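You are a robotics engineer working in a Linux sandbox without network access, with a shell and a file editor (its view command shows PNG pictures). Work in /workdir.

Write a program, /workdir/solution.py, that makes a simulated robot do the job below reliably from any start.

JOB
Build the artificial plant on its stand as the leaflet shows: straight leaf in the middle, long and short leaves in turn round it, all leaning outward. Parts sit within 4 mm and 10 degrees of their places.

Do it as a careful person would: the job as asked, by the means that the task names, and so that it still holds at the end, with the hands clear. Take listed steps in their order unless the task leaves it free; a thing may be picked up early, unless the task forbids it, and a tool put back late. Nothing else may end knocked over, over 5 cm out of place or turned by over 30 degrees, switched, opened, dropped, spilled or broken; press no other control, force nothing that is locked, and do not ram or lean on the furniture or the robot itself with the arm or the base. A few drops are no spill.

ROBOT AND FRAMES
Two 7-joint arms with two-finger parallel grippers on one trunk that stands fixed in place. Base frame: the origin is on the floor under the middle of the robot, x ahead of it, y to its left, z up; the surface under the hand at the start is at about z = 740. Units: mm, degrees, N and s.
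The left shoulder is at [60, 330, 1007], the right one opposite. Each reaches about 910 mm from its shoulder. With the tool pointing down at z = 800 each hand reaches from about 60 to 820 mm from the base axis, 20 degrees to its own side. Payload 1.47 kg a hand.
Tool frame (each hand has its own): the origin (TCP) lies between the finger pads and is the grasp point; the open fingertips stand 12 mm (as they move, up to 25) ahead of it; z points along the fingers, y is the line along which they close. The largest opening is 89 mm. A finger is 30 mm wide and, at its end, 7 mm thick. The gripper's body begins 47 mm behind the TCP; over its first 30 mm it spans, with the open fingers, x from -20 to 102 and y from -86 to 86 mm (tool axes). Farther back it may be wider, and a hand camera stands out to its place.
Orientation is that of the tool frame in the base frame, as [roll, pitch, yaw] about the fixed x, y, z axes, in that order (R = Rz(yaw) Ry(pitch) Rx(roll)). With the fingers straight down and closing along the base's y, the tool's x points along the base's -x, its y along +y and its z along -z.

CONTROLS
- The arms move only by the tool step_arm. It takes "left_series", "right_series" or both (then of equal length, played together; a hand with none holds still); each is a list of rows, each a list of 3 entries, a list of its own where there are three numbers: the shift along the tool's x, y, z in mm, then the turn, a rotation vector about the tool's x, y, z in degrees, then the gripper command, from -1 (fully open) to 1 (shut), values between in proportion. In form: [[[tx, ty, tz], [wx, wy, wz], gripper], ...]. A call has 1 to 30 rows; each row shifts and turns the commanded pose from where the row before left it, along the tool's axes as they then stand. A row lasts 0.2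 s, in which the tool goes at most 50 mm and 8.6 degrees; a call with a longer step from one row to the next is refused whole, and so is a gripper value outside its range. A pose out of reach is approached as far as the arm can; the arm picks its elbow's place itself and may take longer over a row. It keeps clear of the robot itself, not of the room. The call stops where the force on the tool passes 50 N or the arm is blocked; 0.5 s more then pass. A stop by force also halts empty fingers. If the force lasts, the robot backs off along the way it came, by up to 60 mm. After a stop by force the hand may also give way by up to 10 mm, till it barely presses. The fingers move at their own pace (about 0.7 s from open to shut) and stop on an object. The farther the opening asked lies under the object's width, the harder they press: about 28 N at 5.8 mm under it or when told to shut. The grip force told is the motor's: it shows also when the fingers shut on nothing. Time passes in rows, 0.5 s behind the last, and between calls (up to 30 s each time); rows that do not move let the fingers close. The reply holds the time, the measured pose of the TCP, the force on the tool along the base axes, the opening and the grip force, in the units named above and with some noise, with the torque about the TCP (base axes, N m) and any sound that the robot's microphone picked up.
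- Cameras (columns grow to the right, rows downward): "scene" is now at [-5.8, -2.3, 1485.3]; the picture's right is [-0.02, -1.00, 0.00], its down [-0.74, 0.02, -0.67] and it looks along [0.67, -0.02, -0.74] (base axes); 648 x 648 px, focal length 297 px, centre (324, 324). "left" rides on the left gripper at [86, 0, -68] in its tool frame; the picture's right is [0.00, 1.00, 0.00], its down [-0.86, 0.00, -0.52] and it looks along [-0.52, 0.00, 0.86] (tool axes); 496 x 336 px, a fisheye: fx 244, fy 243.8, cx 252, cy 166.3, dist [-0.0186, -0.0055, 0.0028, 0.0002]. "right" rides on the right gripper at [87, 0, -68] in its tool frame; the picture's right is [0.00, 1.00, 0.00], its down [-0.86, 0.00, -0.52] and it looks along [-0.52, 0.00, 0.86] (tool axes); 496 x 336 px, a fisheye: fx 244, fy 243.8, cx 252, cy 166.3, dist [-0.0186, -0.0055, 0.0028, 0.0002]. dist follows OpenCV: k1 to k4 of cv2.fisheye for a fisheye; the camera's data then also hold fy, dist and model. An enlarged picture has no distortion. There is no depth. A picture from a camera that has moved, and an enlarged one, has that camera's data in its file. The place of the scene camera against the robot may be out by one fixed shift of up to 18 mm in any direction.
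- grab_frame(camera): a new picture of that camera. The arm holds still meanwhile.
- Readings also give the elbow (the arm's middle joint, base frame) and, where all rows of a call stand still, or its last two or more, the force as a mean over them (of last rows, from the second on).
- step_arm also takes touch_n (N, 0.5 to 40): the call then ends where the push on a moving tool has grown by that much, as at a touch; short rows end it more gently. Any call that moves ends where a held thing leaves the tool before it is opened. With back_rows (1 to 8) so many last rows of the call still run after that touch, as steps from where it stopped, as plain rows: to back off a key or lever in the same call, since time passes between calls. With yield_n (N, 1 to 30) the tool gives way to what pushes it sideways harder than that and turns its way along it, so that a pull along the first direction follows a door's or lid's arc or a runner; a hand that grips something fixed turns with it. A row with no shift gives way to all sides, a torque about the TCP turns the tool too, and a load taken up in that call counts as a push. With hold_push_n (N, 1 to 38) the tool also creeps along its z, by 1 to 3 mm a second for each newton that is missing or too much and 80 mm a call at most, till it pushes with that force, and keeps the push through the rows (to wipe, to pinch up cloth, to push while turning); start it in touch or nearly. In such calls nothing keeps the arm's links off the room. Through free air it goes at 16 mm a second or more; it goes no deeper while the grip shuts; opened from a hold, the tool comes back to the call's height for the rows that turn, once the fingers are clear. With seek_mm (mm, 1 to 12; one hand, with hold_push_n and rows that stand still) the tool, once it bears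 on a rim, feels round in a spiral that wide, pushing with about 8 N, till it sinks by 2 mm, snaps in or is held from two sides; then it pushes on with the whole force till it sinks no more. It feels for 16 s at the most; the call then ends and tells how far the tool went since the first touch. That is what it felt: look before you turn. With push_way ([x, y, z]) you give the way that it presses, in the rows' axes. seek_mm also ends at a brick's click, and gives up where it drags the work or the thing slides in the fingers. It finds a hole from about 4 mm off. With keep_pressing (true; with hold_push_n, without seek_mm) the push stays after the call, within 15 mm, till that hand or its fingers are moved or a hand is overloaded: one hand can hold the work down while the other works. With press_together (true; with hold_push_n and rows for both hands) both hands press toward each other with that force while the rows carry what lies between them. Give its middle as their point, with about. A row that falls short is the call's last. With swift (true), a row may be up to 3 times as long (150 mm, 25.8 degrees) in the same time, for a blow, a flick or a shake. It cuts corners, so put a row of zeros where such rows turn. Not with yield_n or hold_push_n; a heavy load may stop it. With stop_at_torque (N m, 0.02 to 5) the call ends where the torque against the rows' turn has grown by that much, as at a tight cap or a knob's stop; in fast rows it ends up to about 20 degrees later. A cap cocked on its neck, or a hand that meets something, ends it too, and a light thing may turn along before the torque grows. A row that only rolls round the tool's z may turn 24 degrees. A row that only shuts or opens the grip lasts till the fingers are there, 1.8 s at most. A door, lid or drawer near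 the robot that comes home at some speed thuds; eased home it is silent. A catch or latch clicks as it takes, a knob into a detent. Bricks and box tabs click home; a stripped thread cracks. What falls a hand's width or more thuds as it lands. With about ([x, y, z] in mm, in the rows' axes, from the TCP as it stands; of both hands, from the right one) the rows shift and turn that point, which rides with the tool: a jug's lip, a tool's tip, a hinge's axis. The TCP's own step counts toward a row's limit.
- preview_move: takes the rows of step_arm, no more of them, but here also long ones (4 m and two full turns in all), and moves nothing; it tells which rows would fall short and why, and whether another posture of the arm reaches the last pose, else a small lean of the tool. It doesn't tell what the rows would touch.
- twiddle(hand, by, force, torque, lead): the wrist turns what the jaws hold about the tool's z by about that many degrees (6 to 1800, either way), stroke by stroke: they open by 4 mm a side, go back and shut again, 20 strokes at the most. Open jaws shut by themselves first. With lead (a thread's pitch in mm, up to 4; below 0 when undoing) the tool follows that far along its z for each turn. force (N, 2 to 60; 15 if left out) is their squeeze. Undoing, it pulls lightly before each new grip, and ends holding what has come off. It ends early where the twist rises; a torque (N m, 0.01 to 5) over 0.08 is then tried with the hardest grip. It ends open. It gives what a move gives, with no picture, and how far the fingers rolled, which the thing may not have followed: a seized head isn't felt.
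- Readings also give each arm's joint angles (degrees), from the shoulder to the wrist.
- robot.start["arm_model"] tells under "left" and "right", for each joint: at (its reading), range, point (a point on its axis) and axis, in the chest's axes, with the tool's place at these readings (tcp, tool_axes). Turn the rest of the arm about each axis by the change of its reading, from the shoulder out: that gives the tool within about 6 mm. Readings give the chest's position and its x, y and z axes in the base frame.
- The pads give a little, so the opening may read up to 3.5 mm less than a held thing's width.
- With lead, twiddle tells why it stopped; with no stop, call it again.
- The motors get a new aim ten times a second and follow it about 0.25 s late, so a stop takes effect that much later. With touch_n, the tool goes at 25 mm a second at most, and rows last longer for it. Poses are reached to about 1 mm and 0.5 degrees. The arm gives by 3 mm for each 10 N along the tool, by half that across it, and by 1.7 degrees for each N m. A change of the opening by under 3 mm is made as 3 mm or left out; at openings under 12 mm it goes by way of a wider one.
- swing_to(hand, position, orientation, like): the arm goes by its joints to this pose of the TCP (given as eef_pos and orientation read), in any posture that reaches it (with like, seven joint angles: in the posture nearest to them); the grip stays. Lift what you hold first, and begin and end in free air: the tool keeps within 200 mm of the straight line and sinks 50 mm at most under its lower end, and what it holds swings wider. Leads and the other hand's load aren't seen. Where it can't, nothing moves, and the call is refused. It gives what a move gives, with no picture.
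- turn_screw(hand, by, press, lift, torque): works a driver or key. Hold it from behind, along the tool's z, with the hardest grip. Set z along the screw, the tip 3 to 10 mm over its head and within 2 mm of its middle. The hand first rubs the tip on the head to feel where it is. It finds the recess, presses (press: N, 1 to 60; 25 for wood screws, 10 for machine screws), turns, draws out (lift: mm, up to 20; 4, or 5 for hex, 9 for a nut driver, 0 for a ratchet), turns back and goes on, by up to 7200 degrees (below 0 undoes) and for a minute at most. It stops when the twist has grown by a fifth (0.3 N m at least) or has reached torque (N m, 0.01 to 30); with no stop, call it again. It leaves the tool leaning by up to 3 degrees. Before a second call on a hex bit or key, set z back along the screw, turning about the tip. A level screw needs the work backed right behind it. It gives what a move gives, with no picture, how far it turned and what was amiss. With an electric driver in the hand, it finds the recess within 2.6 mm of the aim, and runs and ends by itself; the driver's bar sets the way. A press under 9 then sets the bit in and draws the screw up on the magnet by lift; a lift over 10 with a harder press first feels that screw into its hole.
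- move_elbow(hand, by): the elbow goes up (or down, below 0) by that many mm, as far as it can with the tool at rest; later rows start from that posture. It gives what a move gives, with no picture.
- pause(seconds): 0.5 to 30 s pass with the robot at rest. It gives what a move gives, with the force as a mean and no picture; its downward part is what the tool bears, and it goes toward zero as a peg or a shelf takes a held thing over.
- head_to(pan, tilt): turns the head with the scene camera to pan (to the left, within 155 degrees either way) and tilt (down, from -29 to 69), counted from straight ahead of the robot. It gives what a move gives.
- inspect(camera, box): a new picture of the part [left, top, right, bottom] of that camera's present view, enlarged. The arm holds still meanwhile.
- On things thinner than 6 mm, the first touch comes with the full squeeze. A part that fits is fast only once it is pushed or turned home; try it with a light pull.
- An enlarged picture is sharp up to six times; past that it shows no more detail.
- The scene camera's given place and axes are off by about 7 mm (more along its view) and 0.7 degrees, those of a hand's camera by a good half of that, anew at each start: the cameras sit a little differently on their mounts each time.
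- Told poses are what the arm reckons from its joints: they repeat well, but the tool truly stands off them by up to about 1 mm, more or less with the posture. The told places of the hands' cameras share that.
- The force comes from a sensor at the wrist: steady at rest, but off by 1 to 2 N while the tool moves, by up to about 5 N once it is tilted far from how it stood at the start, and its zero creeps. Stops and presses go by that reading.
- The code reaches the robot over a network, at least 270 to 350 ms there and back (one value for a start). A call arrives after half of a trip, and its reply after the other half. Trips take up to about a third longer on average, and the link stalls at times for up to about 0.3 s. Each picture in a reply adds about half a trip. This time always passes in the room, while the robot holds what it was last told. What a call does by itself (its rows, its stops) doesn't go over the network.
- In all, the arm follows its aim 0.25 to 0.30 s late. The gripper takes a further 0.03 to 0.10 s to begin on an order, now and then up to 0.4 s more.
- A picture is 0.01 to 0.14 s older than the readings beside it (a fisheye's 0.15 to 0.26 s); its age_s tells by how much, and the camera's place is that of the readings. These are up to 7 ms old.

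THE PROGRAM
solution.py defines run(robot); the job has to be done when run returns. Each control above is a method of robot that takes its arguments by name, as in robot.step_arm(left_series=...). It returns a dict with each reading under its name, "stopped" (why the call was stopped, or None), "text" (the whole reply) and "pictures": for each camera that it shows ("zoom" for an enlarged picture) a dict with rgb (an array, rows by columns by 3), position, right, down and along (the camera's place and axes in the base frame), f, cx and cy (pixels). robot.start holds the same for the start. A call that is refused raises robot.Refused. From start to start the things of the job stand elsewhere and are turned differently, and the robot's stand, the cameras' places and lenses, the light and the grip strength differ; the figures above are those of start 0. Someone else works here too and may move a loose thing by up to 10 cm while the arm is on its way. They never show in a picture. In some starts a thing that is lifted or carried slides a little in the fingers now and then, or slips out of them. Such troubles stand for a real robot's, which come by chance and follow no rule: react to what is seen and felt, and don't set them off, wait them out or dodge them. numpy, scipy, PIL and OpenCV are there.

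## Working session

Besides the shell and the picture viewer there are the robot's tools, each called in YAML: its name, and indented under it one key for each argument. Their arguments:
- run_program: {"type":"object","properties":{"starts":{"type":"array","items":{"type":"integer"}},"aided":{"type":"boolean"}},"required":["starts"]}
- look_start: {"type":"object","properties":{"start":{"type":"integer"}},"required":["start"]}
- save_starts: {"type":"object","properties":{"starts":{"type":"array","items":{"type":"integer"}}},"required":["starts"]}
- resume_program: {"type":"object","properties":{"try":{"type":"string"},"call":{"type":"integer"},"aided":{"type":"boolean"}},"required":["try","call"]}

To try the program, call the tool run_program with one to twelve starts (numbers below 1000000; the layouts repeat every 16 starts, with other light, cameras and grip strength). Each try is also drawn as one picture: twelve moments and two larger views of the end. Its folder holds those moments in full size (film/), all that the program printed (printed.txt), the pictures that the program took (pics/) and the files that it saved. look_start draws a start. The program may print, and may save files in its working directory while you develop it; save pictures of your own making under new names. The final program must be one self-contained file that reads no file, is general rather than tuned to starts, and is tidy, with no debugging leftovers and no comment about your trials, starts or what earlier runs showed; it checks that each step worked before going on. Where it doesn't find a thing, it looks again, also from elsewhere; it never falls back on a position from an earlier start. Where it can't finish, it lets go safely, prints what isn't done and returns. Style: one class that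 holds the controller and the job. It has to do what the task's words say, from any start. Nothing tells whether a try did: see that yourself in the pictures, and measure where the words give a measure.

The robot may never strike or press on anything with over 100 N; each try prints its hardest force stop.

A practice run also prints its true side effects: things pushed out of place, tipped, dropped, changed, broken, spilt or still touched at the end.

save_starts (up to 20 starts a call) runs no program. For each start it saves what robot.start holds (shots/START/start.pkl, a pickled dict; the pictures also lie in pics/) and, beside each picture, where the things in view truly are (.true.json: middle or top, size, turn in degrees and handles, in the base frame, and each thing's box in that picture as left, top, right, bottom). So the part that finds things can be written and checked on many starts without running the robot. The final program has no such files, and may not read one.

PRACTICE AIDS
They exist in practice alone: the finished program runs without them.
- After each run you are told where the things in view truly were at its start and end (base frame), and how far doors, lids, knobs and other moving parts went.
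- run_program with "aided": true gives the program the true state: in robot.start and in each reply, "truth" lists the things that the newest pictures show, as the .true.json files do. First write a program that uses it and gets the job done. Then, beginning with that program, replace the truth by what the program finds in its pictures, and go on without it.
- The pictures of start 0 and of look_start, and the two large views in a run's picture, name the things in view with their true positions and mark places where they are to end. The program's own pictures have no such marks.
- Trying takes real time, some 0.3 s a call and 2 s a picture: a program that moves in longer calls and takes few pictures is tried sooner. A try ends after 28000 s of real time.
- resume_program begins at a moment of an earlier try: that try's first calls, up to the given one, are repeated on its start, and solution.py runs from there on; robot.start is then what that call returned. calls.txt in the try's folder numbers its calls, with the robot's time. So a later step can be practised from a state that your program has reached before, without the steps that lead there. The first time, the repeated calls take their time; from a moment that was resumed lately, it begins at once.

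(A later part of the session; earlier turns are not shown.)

View /tmp/s.png

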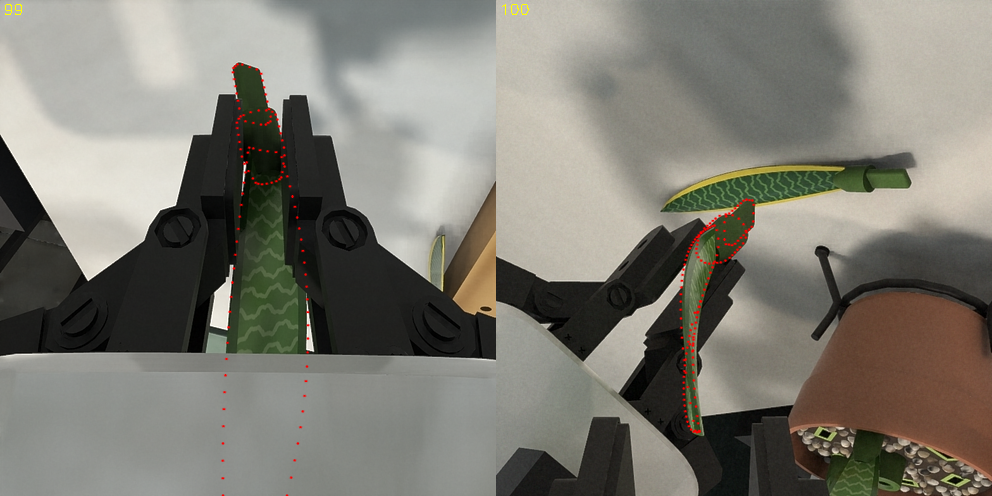

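```bash
cd /workdir; ls; ls dev; wc -l dev/*.py; cat dev/build.sh; cat dev/ed.py; cat dev/lg; ls runs
```

```text
__pycache__
dev
pics
runs
shots
solution.py
start0
base.py
build.sh
ed.py
kin.py
lg
off.py
p0_geo.py
p1_shapes.py
p2_arm.py
p3_eye.py
p4_job.py
shape.py
shape2.py
sheet.py
show.py
tail.py
v.py
    80 dev/base.py
    19 dev/ed.py
    24 dev/kin.py
    45 dev/off.py
   130 dev/p0_geo.py
   186 dev/p1_shapes.py
   234 dev/p2_arm.py
   321 dev/p3_eye.py
   537 dev/p4_job.py
    51 dev/shape.py
    36 dev/shape2.py
    11 dev/sheet.py
    18 dev/show.py
    64 dev/tail.py
    69 dev/v.py
  1825 total
#!/bin/bash
# usage: build.sh "<python body of MODE(P)>" [checkpoint.pkl]
cd /workdir; cat dev/p0_geo.py dev/p1_shapes.py dev/p2_arm.py dev/p3_eye.py dev/p4_job.py dev/tail.py > solution.py
printf 'def MODE(P):\n    %s\n' "${1:-P.build()}" >> solution.py
python - "$2" >> solution.py <<'F'
import sys,base64,zlib
print('CK = %r' % (base64.b64encode(zlib.compress(open(sys.argv[1],'rb').read())).decode() if sys.argv[1] else ''))
F
python -m py_compile solution.py && wc -l solution.py
def sub(f,a,b,n=1):
    f='/workdir/dev/'+f; s=open(f).read(); assert s.count(a)>=1,(f,a); open(f,'w').write(s.replace(a,b) if n==0 else s.replace(a,b,n))
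def put(f,name,text):
    """replace method or function `name` by text"""
    import re
    f='/workdir/dev/'+f; s=open(f).read()
    m=re.search(r'^( *)(@staticmethod\n *)?def %s\('%name,s,re.M); assert m,name
    ind=m.group(1); e=re.compile(r'\n\n+(?= {0,%d}\S)'%len(ind)).search(s,m.end())
    end=e.start() if e else len(s.rstrip('\n'))
    if text.strip(): s=s[:m.start()]+text.strip('\n')+s[end:]
    else: s=s[:m.start()].rstrip('\n')+s[end:]
    open(f,'w').write(s)
def after(f,name,text):
    import re
    g='/workdir/dev/'+f; s=open(g).read()
    m=re.search(r'^( *)(@staticmethod\n *)?def %s\('%name,s,re.M); assert m,name
    ind=m.group(1); e=re.compile(r'\n\n+(?= {0,%d}\S)'%len(ind)).search(s,m.end())
    end=e.start() if e else len(s.rstrip('\n'))
    open(g,'w').write(s[:end]+('\n\n' if ind else '\n\n\n')+text.strip('\n')+s[end:])
#!/bin/bash
# lg run [grep-pattern]: compact log
f=$(ls -d /workdir/runs/$1* | head -1)/log.txt
if [ "$2" = all ]; then sed -e ':a;N;$!ba;s/\n     off/ off/g' $f | sed 's/  */ /g'; else grep -v '^  #\|^     off' $f | sed 's/  */ /g'; fi
002_start1
003_start2
004_start2
005_start2
006_start2
006_start4
006_start5
007_start0
007_start2
008_start0
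008_start1
008_start10
008_start12
008_start14
008_start15
008_start2
008_start3
008_start5
008_start7
008_start8
009_start15
010_start15
011_start15
012_start15
013_start15
014_start15
015_start0
015_start1
015_start15
015_start2
```

```bash
cd /workdir/dev; cat p0_geo.py p1_shapes.py
```

```text
"""Builds the artificial plant: stand, pot, weight, pebble disc, then seven leaves.

Lengths are in mm and angles in radians; a pose is a 4 x 4 matrix in the base frame.
"""
from types import SimpleNamespace

import cv2
import numpy as np
from scipy import ndimage
from scipy.interpolate import CubicSpline
from scipy.optimize import least_squares
from scipy.sparse.csgraph import dijkstra
from scipy.spatial import cKDTree
from scipy.spatial.distance import cdist
from scipy.spatial.transform import Rotation

X, Y, Z = np.eye(3)
DEG = np.pi / 180
TABLE = 740.0
SIDE = {"left": 1.0, "right": -1.0}
OTHER = {"left": "right", "right": "left"}


class Trouble(Exception):
    """A step did not work out."""


def nearer_hand(point):
    return "left" if point[1] > 0 else "right"


def unit(v):
    v = np.asarray(v, float)
    return v / np.maximum(np.linalg.norm(v, axis=-1, keepdims=True), 1e-12)


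def pose(place=(0, 0, 0), turn=(0, 0, 0)):
    """A pose from a place and a rotation vector or matrix."""
    T = np.eye(4)
    T[:3, :3] = turn if np.ndim(turn) == 2 else cv2.Rodrigues(np.array(turn, float))[0]
    T[:3, 3] = place
    return T


def facing(place, z, x):
    """A pose whose z axis is z and whose x axis is as near to x as it can be."""
    z = unit(z)
    y = unit(np.cross(z, x))
    return pose(place, np.column_stack([np.cross(y, z), y, z]))


def inverse(T):
    return pose(-T[:3, :3].T @ T[:3, 3], T[:3, :3].T)


def apply(T, points):
    return np.asarray(points) @ T[:3, :3].T + T[:3, 3]


def carried(poses, balls):
    """Balls, each as middle and radius, as they lie at each of these poses."""
    middles = balls[:, :3] @ poses[..., :3, :3].swapaxes(-1, -2) + poses[..., None, :3, 3]
    return as_balls(middles, balls[:, 3])


def as_balls(middles, radius):
    return np.concatenate([middles, (np.zeros(np.shape(middles)[:-1]) + radius)[..., None]], -1)


def shifted(T, by):
    return pose(by) @ T


def turn_of(T):
    return Rotation.from_matrix(T[..., :3, :3]).as_rotvec()


def apart(A, B):
    """The distance and the angle between two poses."""
    return np.linalg.norm(A[:3, 3] - B[:3, 3]), np.linalg.norm(turn_of(inverse(A) @ B))


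def close(A, B, distance, degrees):
    return bool(np.all(np.less(apart(A, B), [distance, degrees * DEG])))


def between(A, B, shares):
    turn = turn_of(inverse(A) @ B)
    return np.array([shifted(A, k * (B - A)[:3, 3]) @ pose(turn=k * turn) for k in shares])


def heading(angle):
    return np.array([np.cos(angle), np.sin(angle), 0.0])


def yaw_of(T):
    return np.arctan2(T[1, 0], T[0, 0])


def grid(*axes):
    return np.stack(np.meshgrid(*axes, indexing="ij"), -1).reshape(-1, len(axes)).astype(float)


def circle(radius, height, count=24):
    a = np.arange(count) * 2 * np.pi / count
    return np.column_stack([radius * np.cos(a), radius * np.sin(a), np.full(count, float(height))])


def loft(rings):
    """The convex edges of the solid through these rings, each as middle and two face normals."""
    rings = np.asarray(rings, float)
    ahead = np.roll(rings, -1, 1)
    sides = unit(np.cross(ahead[1:] - rings[:-1], rings[1:] - ahead[:-1]))
    caps = unit(np.cross(rings, ahead).sum(1))[:, None] + np.zeros_like(rings)
    faces = np.concatenate([-caps[:1], sides, caps[-1:]])
    edges = np.concatenate([
        np.concatenate([(rings[1:] + rings[:-1]) / 2, np.roll(sides, 1, 1), sides, rings[1:] - rings[:-1]], -1),
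        np.concatenate([(rings + ahead) / 2, faces[1:], faces[:-1], ahead - rings], -1)]).reshape(-1, 4, 3)
    return edges[(np.cross(edges[:, 1], edges[:, 2]) * unit(edges[:, 3])).sum(1) > 1e-3, :3]


def painted(points, outward):
    """Edges of a patch of colour on a level face, in the form that loft gives."""
    return np.stack([points, 0.02 * outward + Z, 0.02 * outward - Z], 1)


def placed(T, edges):
    edges = edges @ T[:3, :3].T
    edges[:, 0] += T[:3, 3]
    return edges


BLADES = {"short": (114.8, 15.0, 17.4, 20.8), "long": (159.8, 16.3, 15.0, 14.2), "straight": (184.7, 15.8, 0.0, 0.0)}
WIDTHS = CubicSpline([0, 0.1, 0.2, 0.35, 0.5, 0.65, 0.8, 0.9, 1], [0.465, 0.635, 0.787, 0.946, 1, 0.937, 0.728, 0.485, 0.02])
PEG = 23.0
SLOT_RADIUS = 40.0
SOCKET_HEIGHT = 18.0
DISC_HEIGHT = 25.0
SITE_RADIUS = 100.0
STEPS = ["stand", "pot", "weight", "disc"] + 3 * ["short"] + 3 * ["long"] + ["straight"]
# What a part rests on, how high above that thing's origin, and from how much higher it is lowered.
SEATS = {"pot": ("stand", 41, 45), "weight": ("pot", 5.5, 110), "disc": ("pot", 87, 50)}


def midrib(kind, share):
    """The pose on a blade's middle line at this share of its length, z toward the tip."""
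    top, _, lean, curl = BLADES[kind]
    return facing([0, lean * share + curl * share ** 2, 12 + (top - 12) * share], [0, lean + 2 * curl * share, top - 12], X)


def oblong(half_x, half_y, height, count=3):
    along, ones = np.linspace(-1, 1, count, endpoint=False), np.ones(count)
    return np.column_stack([half_x * np.r_[ones, -along, -ones, along], half_y * np.r_[along, ones, -along, -ones],
                            np.full(4 * count, float(height))])


def lathe(radii, heights, levels, count=24):
    return [circle(np.interp(h, heights, radii), h, count) for h in np.linspace(heights[0], heights[-1], levels)]


def wire(start, end, levels):
    return [apply(facing(start, end - start, Y + 0.01), ring)
            for ring in lathe([2.8, 2.8], [0, np.linalg.norm(end - start)], levels, 8)]


def shape(colour, solids, extra=()):
    """What the cameras look for (edges in a colour) and what the arms keep clear of (a cloud of points)."""
    return SimpleNamespace(colour=colour, edges=np.concatenate([loft(rings) for rings in solids]), green=np.zeros((0, 3)),
                           cloud=np.vstack([np.reshape(rings, (-1, 3)) for rings in [*solids, *extra]]))


def leaf_shape(kind):
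    """A leaf with its origin where the peg meets the collar, z along the peg and y the way it leans."""
    if kind == "straight":
        peg = [circle(2.4, -22.7, 12)] + lathe([3.9, 3.9], [-21.2, 0], 7, 12)
    else:
        peg = [oblong(5.6, 2.0, height) for height in np.linspace(-PEG, 0, 8)]
    across = np.array([1, 0.5, 0, -0.5, -1, -1, -0.5, 0, 0.5, 1])
    blade = []
    for share in np.linspace(0, 1, 33):
        half = BLADES[kind][1] * WIDTHS(share)
        section = np.column_stack([half * across, np.repeat([0.45, -0.45], 5) - 0.16 * half * across ** 2, 0 * across])
        blade.append(apply(midrib(kind, share), section))
    body = shape("green", [peg, lathe([7.45, 7.45, 4.5], [0, 14, 22], 9, 16), blade])
    body.green = np.vstack([body.cloud, *[(section[:4] + section[1:5]) / 2 for section in blade]])
    body.foot = SimpleNamespace(colour="green", edges=body.edges[body.edges[:, 0, 2] < 12])
    return body


def stand_shape():
    """The stand with its origin on the table and x toward a leg."""
    hub, wires = 36.5 * Z, []
    for way in map(heading, np.arange(3) * 120 * DEG):
        wires += [wire(hub + 52 * way, end, 10) for end in (hub, 63.5 * way + 67 * Z, 78.6 * way + 3 * Z)]
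    ring = circle(52, 36.5, 18)
    return shape("dark", wires + [wire(a, b, 4) for a, b in zip(ring, np.roll(ring, 1, 0))])


def disc_shape():
    """The disc with its origin in its top face and x toward a slot; it is known by the slots' frames."""
    body = shape("green", [lathe([58, 58], [-DISC_HEIGHT, 0], 4, 48), lathe([10.5, 10.5], [0, SOCKET_HEIGHT], 4, 12)],
                 [circle(radius, 0, radius) for radius in (20, 30, 40, 50)])
    along = np.linspace(-0.7, 0.7, 5)[:, None]
    frame = np.concatenate([painted(SLOT_RADIUS * X + out * far + along * side, np.tile(out, (5, 1)))
                            for out, far, side in ((X, 5.95, 9.45 * Y), (-X, 5.95, 9.45 * Y),
                                                   (Y, 9.45, 5.95 * X), (-Y, 9.45, 5.95 * X))])
    body.edges = np.concatenate([placed(pose(turn=k * 60 * DEG * Z), frame) for k in range(6)])
    body.green = np.vstack([body.edges[:, 0], *lathe([9, 9], [0, SOCKET_HEIGHT], 6, 16)])
    return body


def board(across, up):
    """A point of the leaflet's sloping board, from the middle of its lower edge."""
    return np.multiply.outer(across, Y) + np.multiply.outer(up, [0.5, 0, 0.866])


def leaflet_shape():
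    across, up, depth = grid(np.linspace(-210, 210, 43), np.linspace(0, 306, 31), np.linspace(0, 1, 14)).T
    points = board(across, up) + np.outer(depth * (193 - up * 0.6), X)
    return SimpleNamespace(cloud=points[(depth == 0) | (abs(across) == 210)])


SHAPES = {
    "leaflet": leaflet_shape(),
    "stand": stand_shape(),
    "pot": shape("red", [lathe([50.2, 54, 57.6, 62.3, 64.5, 65.8], [0, 20, 40, 60, 78, 97.6], 13, 48)]),
    "weight": shape("grey", [lathe([45, 45], [0, 22], 4, 48), lathe([10, 10], [22, 52], 7, 16)],
                    [circle(radius, 22, radius) for radius in (20, 28, 36)]),
    "disc": disc_shape(),
    **{kind: leaf_shape(kind) for kind in BLADES},
}

# What marks a thing from above: a height, and rings (colour, inner and outer radius, weight) at that height.
TARGETS = {
    "disc": (DISC_HEIGHT, [("dark", 0, 56, 1), ("dark", 64, 80, -1), ("green", 33, 47, 2), ("red", 0, 56, -1)]),
    "pot": (97, [("red", 0, 62, 1), ("red", 72, 90, -1)]),
    "weight": (50, [("dark", 0, 8, 1), ("dark", 18, 40, -1), ("green", 0, 25, -2), ("red", 0, 40, -1)]),
    "stand": (36.5, [("dark", 49, 55, 1), ("dark", 36, 44, -0.5), ("dark", 60, 68, -0.5)]),
}
SYMMETRY = {"disc": 60 * DEG, "stand": 120 * DEG}
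# Patches of colour in the leaflet's drawings: colour, place across and up the board.
PRINT = [("red", 83, 202), ("red", -20, 51), ("green", -20, 95), ("green", -141, 104), ("green", -113, 85),
         ("green", -111, 51), ("green", -171, 51), ("green", -141, 35), ("green", 170, 93), ("green", 80, 90)]
CELL = 3.0
CELLS = grid(np.arange(200, 1060, CELL), np.arange(-690, 690, CELL), [TABLE]).reshape(-1, 460, 3).astype(np.float32)
FLAT = np.array([10, 10, 0, 0, 0, 0.2])
FREE = np.array([10, 10, 10, 0.2, 0.2, 0.2])

# Where the cameras go for the survey (x, y to the own side, z, slant forward), and the parts of their view that are used.
STATIONS = [(380, 420, 1230, 0), (660, 420, 1200, 0), (660, 130, 1200, 0), (380, 130, 1230, 0), (510, 290, 1280, 0.45)]
TILES = [(90, 10, 262, 220), (242, 10, 414, 220)]

OPEN = 89.0
CAMERA = pose([86.5, 0, -68], np.column_stack([Y, unit([-0.855, 0, -0.52]), unit([-0.52, 0, 0.855])]))
MAST = as_balls(grid([-30], [0], np.arange(760, 1560, 50)), 50)


def fingertip(opening):
    """How far the fingertips stand ahead of the TCP."""
    return np.sqrt(55 ** 2 - (opening / 2 - 10) ** 2) - 29.8


def gripper(opening):
    """The hand as balls in the tool frame."""
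    pad, tip = opening / 2, fingertip(opening)
    finger = [[x, pad + y, tip, 0] for x in (-15, 15) for y in (0, 7)]
    for back, radius, count in ((3.5, 3.5, 5), (10, 5, 4), (19, 7, 3), (30, 9, 3), (44, 14, 1)):
        finger += [[x, pad + radius, tip - back, radius] for x in np.linspace(radius - 15, 15 - radius, count)]
    finger += [[0, pad + 18, tip - 61, 17], [0, pad / 2 + 38, tip / 2 - 76, 22], [0, 20, -74, 25], [0, 16, -112, 38]]
    body = [[0, 0, -150, 44], [0, 0, -190, 46], [0, 0, -235, 50], [86, 0, -68, 28], [82, 0, -92, 26], [55, 0, -125, 22]]
    return np.vstack([finger, np.multiply(finger, [1, -1, 1, 1]), body])


def collar_grasps():
    """Tool poses on a leaf that take it by the collar, with a cost and the height up to which the pads reach."""
    tip, axis, grasps = fingertip(15), np.outer(np.arange(-80, 80), Z), []
    for lean, bite, end in grid(np.arange(-70, 71, 10) * DEG, [4.5, 6.5, 9], [12, 20, 28]):
        T = facing((tip * np.cos(lean) + 15 * abs(np.sin(lean)) - bite) * Y, [0, -np.cos(lean), -np.sin(lean)], Z)
        x, _, z = apply(inverse(T), axis).T
        T = shifted(T, (end - axis[(abs(x) < 15) & (z < tip) & (z > tip - 37), 2].max()) * Z)
        for roll, flip in grid(np.arange(24) * 15 * DEG, [0, np.pi]):
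            cost = 0.9 * abs(lean) + (9 - bite) / 6 + (end - 12) / 8 + 0.5 * abs(np.sin(roll))
            grasps.append((pose(turn=roll * Z) @ T @ pose(turn=flip * Z), cost, end))
    return [np.array(column) for column in zip(*grasps)]


def blade_grasps(kind):
    """Tool poses on a leaf that take its blade by the faces, from the tip."""
    pad = midrib(kind, 1 - 34 / (BLADES[kind][0] - 12)) @ pose(-0.9 * Y, np.pi * Y)
    return np.array([pad @ pose(turn=flip * Z) @ pose(-6.5 * Z) for flip in (0, np.pi)])


def leaf_seats(kind):
    """The poses on the disc that are meant for leaves of this kind."""
    if kind == "straight":
        return pose(SOCKET_HEIGHT * Z, -90 * DEG * Z)[None]
    angles = np.arange(60 * (kind == "short"), 360, 120) * DEG
    return np.array([pose(SLOT_RADIUS * heading(angle), (angle - 90 * DEG) * Z) for angle in angles])


def upright_grasps(kind):
    """Tool poses on the stand (a spoke), the pot (its rim), the weight (its knob) or the disc (its socket), with costs."""
    touch, turns, leans = {"stand": (pose([28, 0, 36.5], np.pi * X) @ pose(-14 * Z), 3, [0, -15, 15, -30, 30]),
                           "pot": (pose([0, 63.2, 86], (np.pi - 4 * DEG) * X) @ pose(-8 * Z), 24, [0, -15, 15, -30, 30]),
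                           "weight": (pose(51 * Z, np.pi * X), 24, [0, -15, 15, -30, 30]),
                           "disc": (pose(28 * Z, np.pi * X), 24, [0, -15, 15, -30, 30])}[kind]
    options = grid(np.arange(turns) * 2 * np.pi / turns, [0, np.pi], np.radians(leans))
    about = pose(fingertip(20) * Z)
    poses = [pose(2 * abs(np.sin(lean)) * 7.5 * Z, turn * Z) @ touch @ pose(turn=flip * Z) @ about @ pose(turn=lean * Y) @ inverse(about)
             for turn, flip, lean in options]
    return np.array(poses), 8 * abs(options[:, 2])


COLLAR_GRASPS = collar_grasps()
# For each kind: the opening before the grip, and the least and the most that the jaws read when they hold it.
GRIPS = {"stand": (24, 1.5, 9), "pot": (24, 1, 9), "weight": (40, 16, 23), "disc": (38, 16, 25), **{kind: (29, 1, 29) for kind in BLADES}}
```

```bash
cd /workdir/dev; cat p2_arm.py
```

```text
class Planter:
    """The controller of the two arms and their cameras, and the job."""

    def __init__(self, robot):
        self.robot = robot
        self.state = dict(robot.start)
        self.random = np.random.default_rng(0)
        self.arms = {hand: self.arm_model(hand) for hand in SIDE}
        self.aim = {hand: self.tool(hand) for hand in SIDE}
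        self.opening = {hand: OPEN for hand in SIDE}
        self.mount = {hand: np.eye(4) for hand in SIDE}
        self.white = {hand: self.table_colour(self.state["pictures"][hand]["rgb"]) for hand in SIDE}
        self.rest = {hand: self.plan(hand, facing([330, 500 * side, 1150], -Z, X)[None, None])[0][0, 0] for hand, side in SIDE.items()}
        self.things, self.batches = {}, []
        self.floor, self.inset, self.site = TABLE + 270, None, None

    # Kinematics

    def arm_model(self, hand):
        model, chest = self.state["arm_model"][hand], np.array(self.state["chest position"])
        axes = unit(model["axis"])
        return SimpleNamespace(at=np.radians(model["at"]), range=np.radians(model["range"]), axes=axes,
                               points=model["point"] + chest, crosses=np.cross(np.eye(3), axes[:, None]),
                               tool=facing(model["tcp"] + chest, model["tool_axes"][2], model["tool_axes"][0]))

    def tool(self, hand):
        turn = Rotation.from_euler("xyz", self.state[hand + "_orientation"], degrees=True)
        return pose(self.state[hand + "_eef_pos"], turn.as_matrix())

    def joints(self, hand):
        return np.radians(self.state[hand + "_joint angles"])

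    def links(self, hand, postures):
        """The tool's pose and each joint's point and axis, for each of these postures."""
        arm, T, points, axes = self.arms[hand], np.tile(np.eye(4), (len(postures), 1, 1)), [], []
        joint = T.copy()
        for point, axis, cross, angle in zip(arm.points, arm.axes, arm.crosses, (postures - arm.at).T[..., None, None]):
            points.append(T[:, :3, :3] @ point + T[:, :3, 3])
            axes.append(T[:, :3, :3] @ axis)
            joint[:, :3, :3] = np.eye(3) + np.sin(angle) * cross + (1 - np.cos(angle)) * (cross @ cross)
            joint[:, :3, 3] = point - joint[:, :3, :3] @ point
            T = T @ joint
        return T @ arm.tool, np.stack(points, 1), np.stack(axes, 1)

    def solve(self, hand, goals, postures):
        """Elbow-up postures for these tool poses, from first guesses, and the strain of each (infinite: out of reach)."""
        q, miss, busy = np.array(postures), np.zeros(len(goals)), np.arange(len(goals))
        free = np.arange(7) != 2
        for _ in range(45):
            T, points, axes = self.links(hand, q[busy])
            error = np.hstack([(goals[busy] - T)[:, :3, 3] / 200, turn_of(goals[busy, :3, :3] @ T[:, :3, :3].swapaxes(1, 2))])
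            J = np.concatenate([np.cross(axes, T[:, None, :3, 3] - points) / 200, axes], 2) * free[:, None]
            step = (J @ np.linalg.solve(J.swapaxes(1, 2) @ J + 0.002 * np.eye(6), error[..., None]))[..., 0]
            q[busy] += step * np.minimum(1, 0.4 / (abs(step).max(1, keepdims=True) + 1e-9))
            q[:, 3] = np.maximum(q[:, 3], 24 * DEG)
            miss[busy] = np.linalg.norm(error, axis=1) * 200
            busy = busy[miss[busy] > 0.2]
            if not len(busy):
                break
        q = (q + np.pi) % (2 * np.pi) - np.pi
        low, high = self.arms[hand].range.T
        low = np.maximum(low, np.radians([-120, -90, -180, 22, -150, 2, -180]))
        high = np.minimum(high, np.radians([120, 110, 180, 172, 150, 160, 180]))
        margin = np.minimum(q - low, high - q)
        strain = 3 * np.exp(-abs(margin) / (15 * DEG)).sum(1) + 0.2 * abs(q[:, 4])
        return q, np.where((miss < 0.5) & (margin.min(1) > 4 * DEG), strain, np.inf)

    def plan(self, hand, tracks):
        """Postures along each track of tool poses, and each track's worst strain."""
        count = len(tracks)
        guesses = np.radians([[0, 0, 0, 100, roll, 70, 0] for roll in (0, 90, -90)]).repeat(count, 0)
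        goals, arm = np.tile(tracks[:, 0], (3, 1, 1)), self.arms[hand]
        wrist = goals[:, :3, 3] - 247 * goals[:, :3, 2] - arm.points[0]
        guesses[:, 0] = np.arctan2(wrist[:, 1], wrist[:, 0]) * arm.axes[0, 2]
        q, strain = self.solve(hand, goals, guesses)
        best = strain.reshape(3, count).argmin(0) * count + np.arange(count)
        postures, strain = [q[best]], strain[best]
        for k in range(1, tracks.shape[1]):
            q, more = self.solve(hand, tracks[:, k], postures[-1])
            strain = np.where(abs(q - postures[-1]).max(1) < 70 * DEG, np.maximum(strain, more), np.inf)
            postures.append(q)
        return np.stack(postures, 1), strain

    # Clearance

    def cloud(self, name):
        return apply(self.things[name].T, self.things[name].shape.cloud)

    def hand_balls(self, hand):
        """The hand and what it holds, in the tool frame."""
        loads = [as_balls(apply(thing.hold, thing.shape.cloud[::7]), 2) for thing in self.things.values() if thing.hand == hand]
        return np.vstack([gripper(self.opening[hand]), *loads])

    def arm_balls(self, hand, postures):
        _, points, axes = self.links(hand, postures)
        shoulder, upper, elbow, wrist = (points[:, k] for k in (1, 2, 3, 5))
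        bend = wrist + axes[:, 4] * ((elbow - wrist) * axes[:, 4]).sum(1, keepdims=True)
        middles = [shoulder + 0.75 * (upper - shoulder), elbow]
        middles += [bend + k * (wrist - bend) for k in np.linspace(0.1, 1, 6)]
        return as_balls(np.stack(middles, 1), np.array([65, 75, 65, 60, 55, 55, 55, 62]))

    def body(self, hand, posture=None):
        """The whole arm as balls, in its present posture or in the one given."""
        postures = np.array([self.joints(hand) if posture is None else posture])
        tool = self.tool(hand) if posture is None else self.links(hand, postures)[0][0]
        return np.vstack([carried(tool, gripper(self.opening[hand])), self.arm_balls(hand, postures)[0]])

    def room(self, hand, skip=(), other=None, table=True):
        """A function that gives each set of balls its least gap to the things, the table and the rest of the robot."""
        clouds = [self.cloud(name) for name, thing in self.things.items() if name not in skip and thing.hand != hand]
        tree = cKDTree(np.vstack(clouds + [np.zeros((1, 3))]))
        bases = [as_balls(arm.points[0] - grid([0], [0], [0, 100, 200]), 70) for arm in self.arms.values()]
        robot = np.vstack([self.body(OTHER[hand]) if other is None else other, MAST, *bases])

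        def gap(balls):
            middles = balls[..., :3].reshape(-1, 3)
            near = np.minimum(tree.query(middles, distance_upper_bound=150)[0], (cdist(middles, robot[:, :3]) - robot[:, 3]).min(1))
            if table:
                near = np.minimum(near, middles[:, 2] - np.where(abs(middles[:, 1]) > 720, TABLE + 280, self.floor))
            return (near.reshape(balls.shape[:-1]) - balls[..., 3]).min(-1)
        return gap

    def posture_gap(self, hand, postures, gap):
        tools = self.links(hand, postures)[0]
        return np.minimum(gap(carried(tools, self.hand_balls(hand))), gap(self.arm_balls(hand, postures)))

    # Motion

    def note(self, reply):
        self.state.update(reply)
        for thing in self.things.values():
            if thing.hand:
                thing.T = self.tool(thing.hand) @ thing.hold
        return reply["stopped"]

    def follow(self, hand, poses, stride=35.0, **options):
        """Leads the tool through these poses; tells whether it got to the last."""
        way = [self.aim[hand]]
        for goal in poses:
            distance, angle = apart(way[-1], goal)
            count = int(max(distance / stride, angle / (8 * DEG))) + 1
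            way.extend(between(way[-1], goal, np.arange(1, count + 1) / count))
        steps = [inverse(now) @ then for now, then in zip(way, way[1:])]
        rows = [[step[:3, 3].tolist(), np.degrees(turn_of(step)).tolist(), 1 - 2 * self.opening[hand] / OPEN] for step in steps]
        for first in range(0, len(rows), 30):
            if self.note(self.robot.step_arm(**{hand + "_series": rows[first:first + 30]}, **options)):
                break
        tool = self.tool(hand)
        nearest = min(way, key=lambda T: apart(T, tool)[0]) if self.state["stopped"] else way[-1]
        self.aim[hand] = between(nearest, tool, [0.3 if close(nearest, tool, 2.5, 1) else 1])[0]
        return not self.state["stopped"] and close(tool, way[-1], 5, 3)

    def move(self, hand, goal, stride=35.0, **options):
        return self.follow(hand, [goal], stride, **options)

    def jaws(self, hand, opening):
        """Sets the opening and tells the width reached."""
        self.opening[hand] = opening
        self.note(self.robot.step_arm(**{hand + "_series": [[[0, 0, 0], [0, 0, 0], 1 - 2 * opening / OPEN]]}))
        return self.state[hand + "_grip_width"]

    def route(self, hand, goal):
        """The corners of a way through joint space to this posture, with as much room as can be had."""
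        start, gap = self.joints(hand), self.room(hand)
        upright = any(thing.hand == hand and thing.kind in TARGETS for thing in self.things.values())
        noise = (self.random.normal(size=(120, 7)) - [0, 0.8, 0, 0.3, 0, 0, 0]) * self.random.uniform(0.1, 1.2, (120, 1))
        noise *= np.radians([22, 18, 0, 18, 0, 0, 25] if upright else [22, 18, 0, 18, 15, 12, 25])
        noise[:, 5] -= noise[:, 1] + noise[:, 3]
        nodes = start + np.clip(self.random.uniform(-0.4, 1.4, (120, 1)), 0, 1) * (goal - start) + noise
        low, high = np.radians([[-115, -85, -90, 35, -145, 12, -170], [115, 100, 90, 165, 145, 150, 170]])
        nodes = np.vstack([start, goal, np.clip(nodes, low, high)])
        gaps, checked = self.posture_gap(hand, nodes, gap), {}
        weights = np.array([1, 1, 0.5, 0.8, 0.5, 0.5, 0.3])
        for margin in (45, 20, 8):
            needs = np.minimum(margin, gaps - 3)
            usable = (gaps > margin) | (np.arange(len(nodes)) < 2)
            lengths = (cdist(nodes * weights, nodes * weights) + 0.15) * np.outer(usable, usable)
            for _ in range(60):
                way, before = [1], dijkstra(lengths, indices=0, return_predecessors=True)[1]
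                while way[0] > 0:
                    way.insert(0, before[way[0]])
                if way[0] < 0:
                    break
                for a, b in zip(way, way[1:]):
                    if (a, b) not in checked:
                        checked[a, b] = self.posture_gap(hand, self.sweep(nodes[a], nodes[b], 2 * DEG), gap)
                    steps = np.arange(len(checked[a, b]))
                    if (checked[a, b] < np.minimum(margin, np.minimum(needs[a] + 2 * steps, needs[b] + 2 * steps[::-1]))).any():
                        lengths[a, b] = 0
                        break
                else:
                    return nodes[way[1:]]
        return None

    @staticmethod
    def sweep(start, end, stride):
        return np.linspace(start, end, int(abs(end - start).max() / stride) + 2)

    def travel(self, hand, posture, goal=None):
        """Takes the arm round everything known to this posture, and the tool to its exact pose if one is given."""
        for _ in range(2):
            corners = self.route(hand, posture)
            if corners is None:
                continue
            for corner in corners:
                poses = self.links(hand, self.sweep(self.joints(hand), corner, 6 * DEG))[0][1:]
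                if not self.follow(hand, poses) and self.state["stopped"]:
                    return False
                if abs(self.joints(hand) - corner).max() > 40 * DEG or apart(self.tool(hand), poses[-1])[0] > 10:
                    if not self.swing(hand, corner):
                        break
            else:
                return goal is None or self.move(hand, goal)
        return False

    def swing(self, hand, posture):
        T = self.links(hand, posture[None])[0][0]
        angles = np.degrees([np.arctan2(T[2, 1], T[2, 2]), -np.arcsin(T[2, 0]), yaw_of(T)])
        try:
            self.note(self.robot.swing_to(hand=hand, position=T[:3, 3].tolist(), orientation=angles.tolist(),
                                          like=np.degrees(posture).tolist()))
        except self.robot.Refused:
            return False
        self.aim[hand] = self.tool(hand)
        return not self.state["stopped"]

    def reach(self, hand, goal):
        postures, strain = self.plan(hand, goal[None, None])
        return np.isfinite(strain[0]) and self.travel(hand, postures[0, 0])

    def park(self, hand):
        return close(self.tool(hand), self.links(hand, self.rest[hand][None])[0][0], 20, 10) or self.travel(hand, self.rest[hand])
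```

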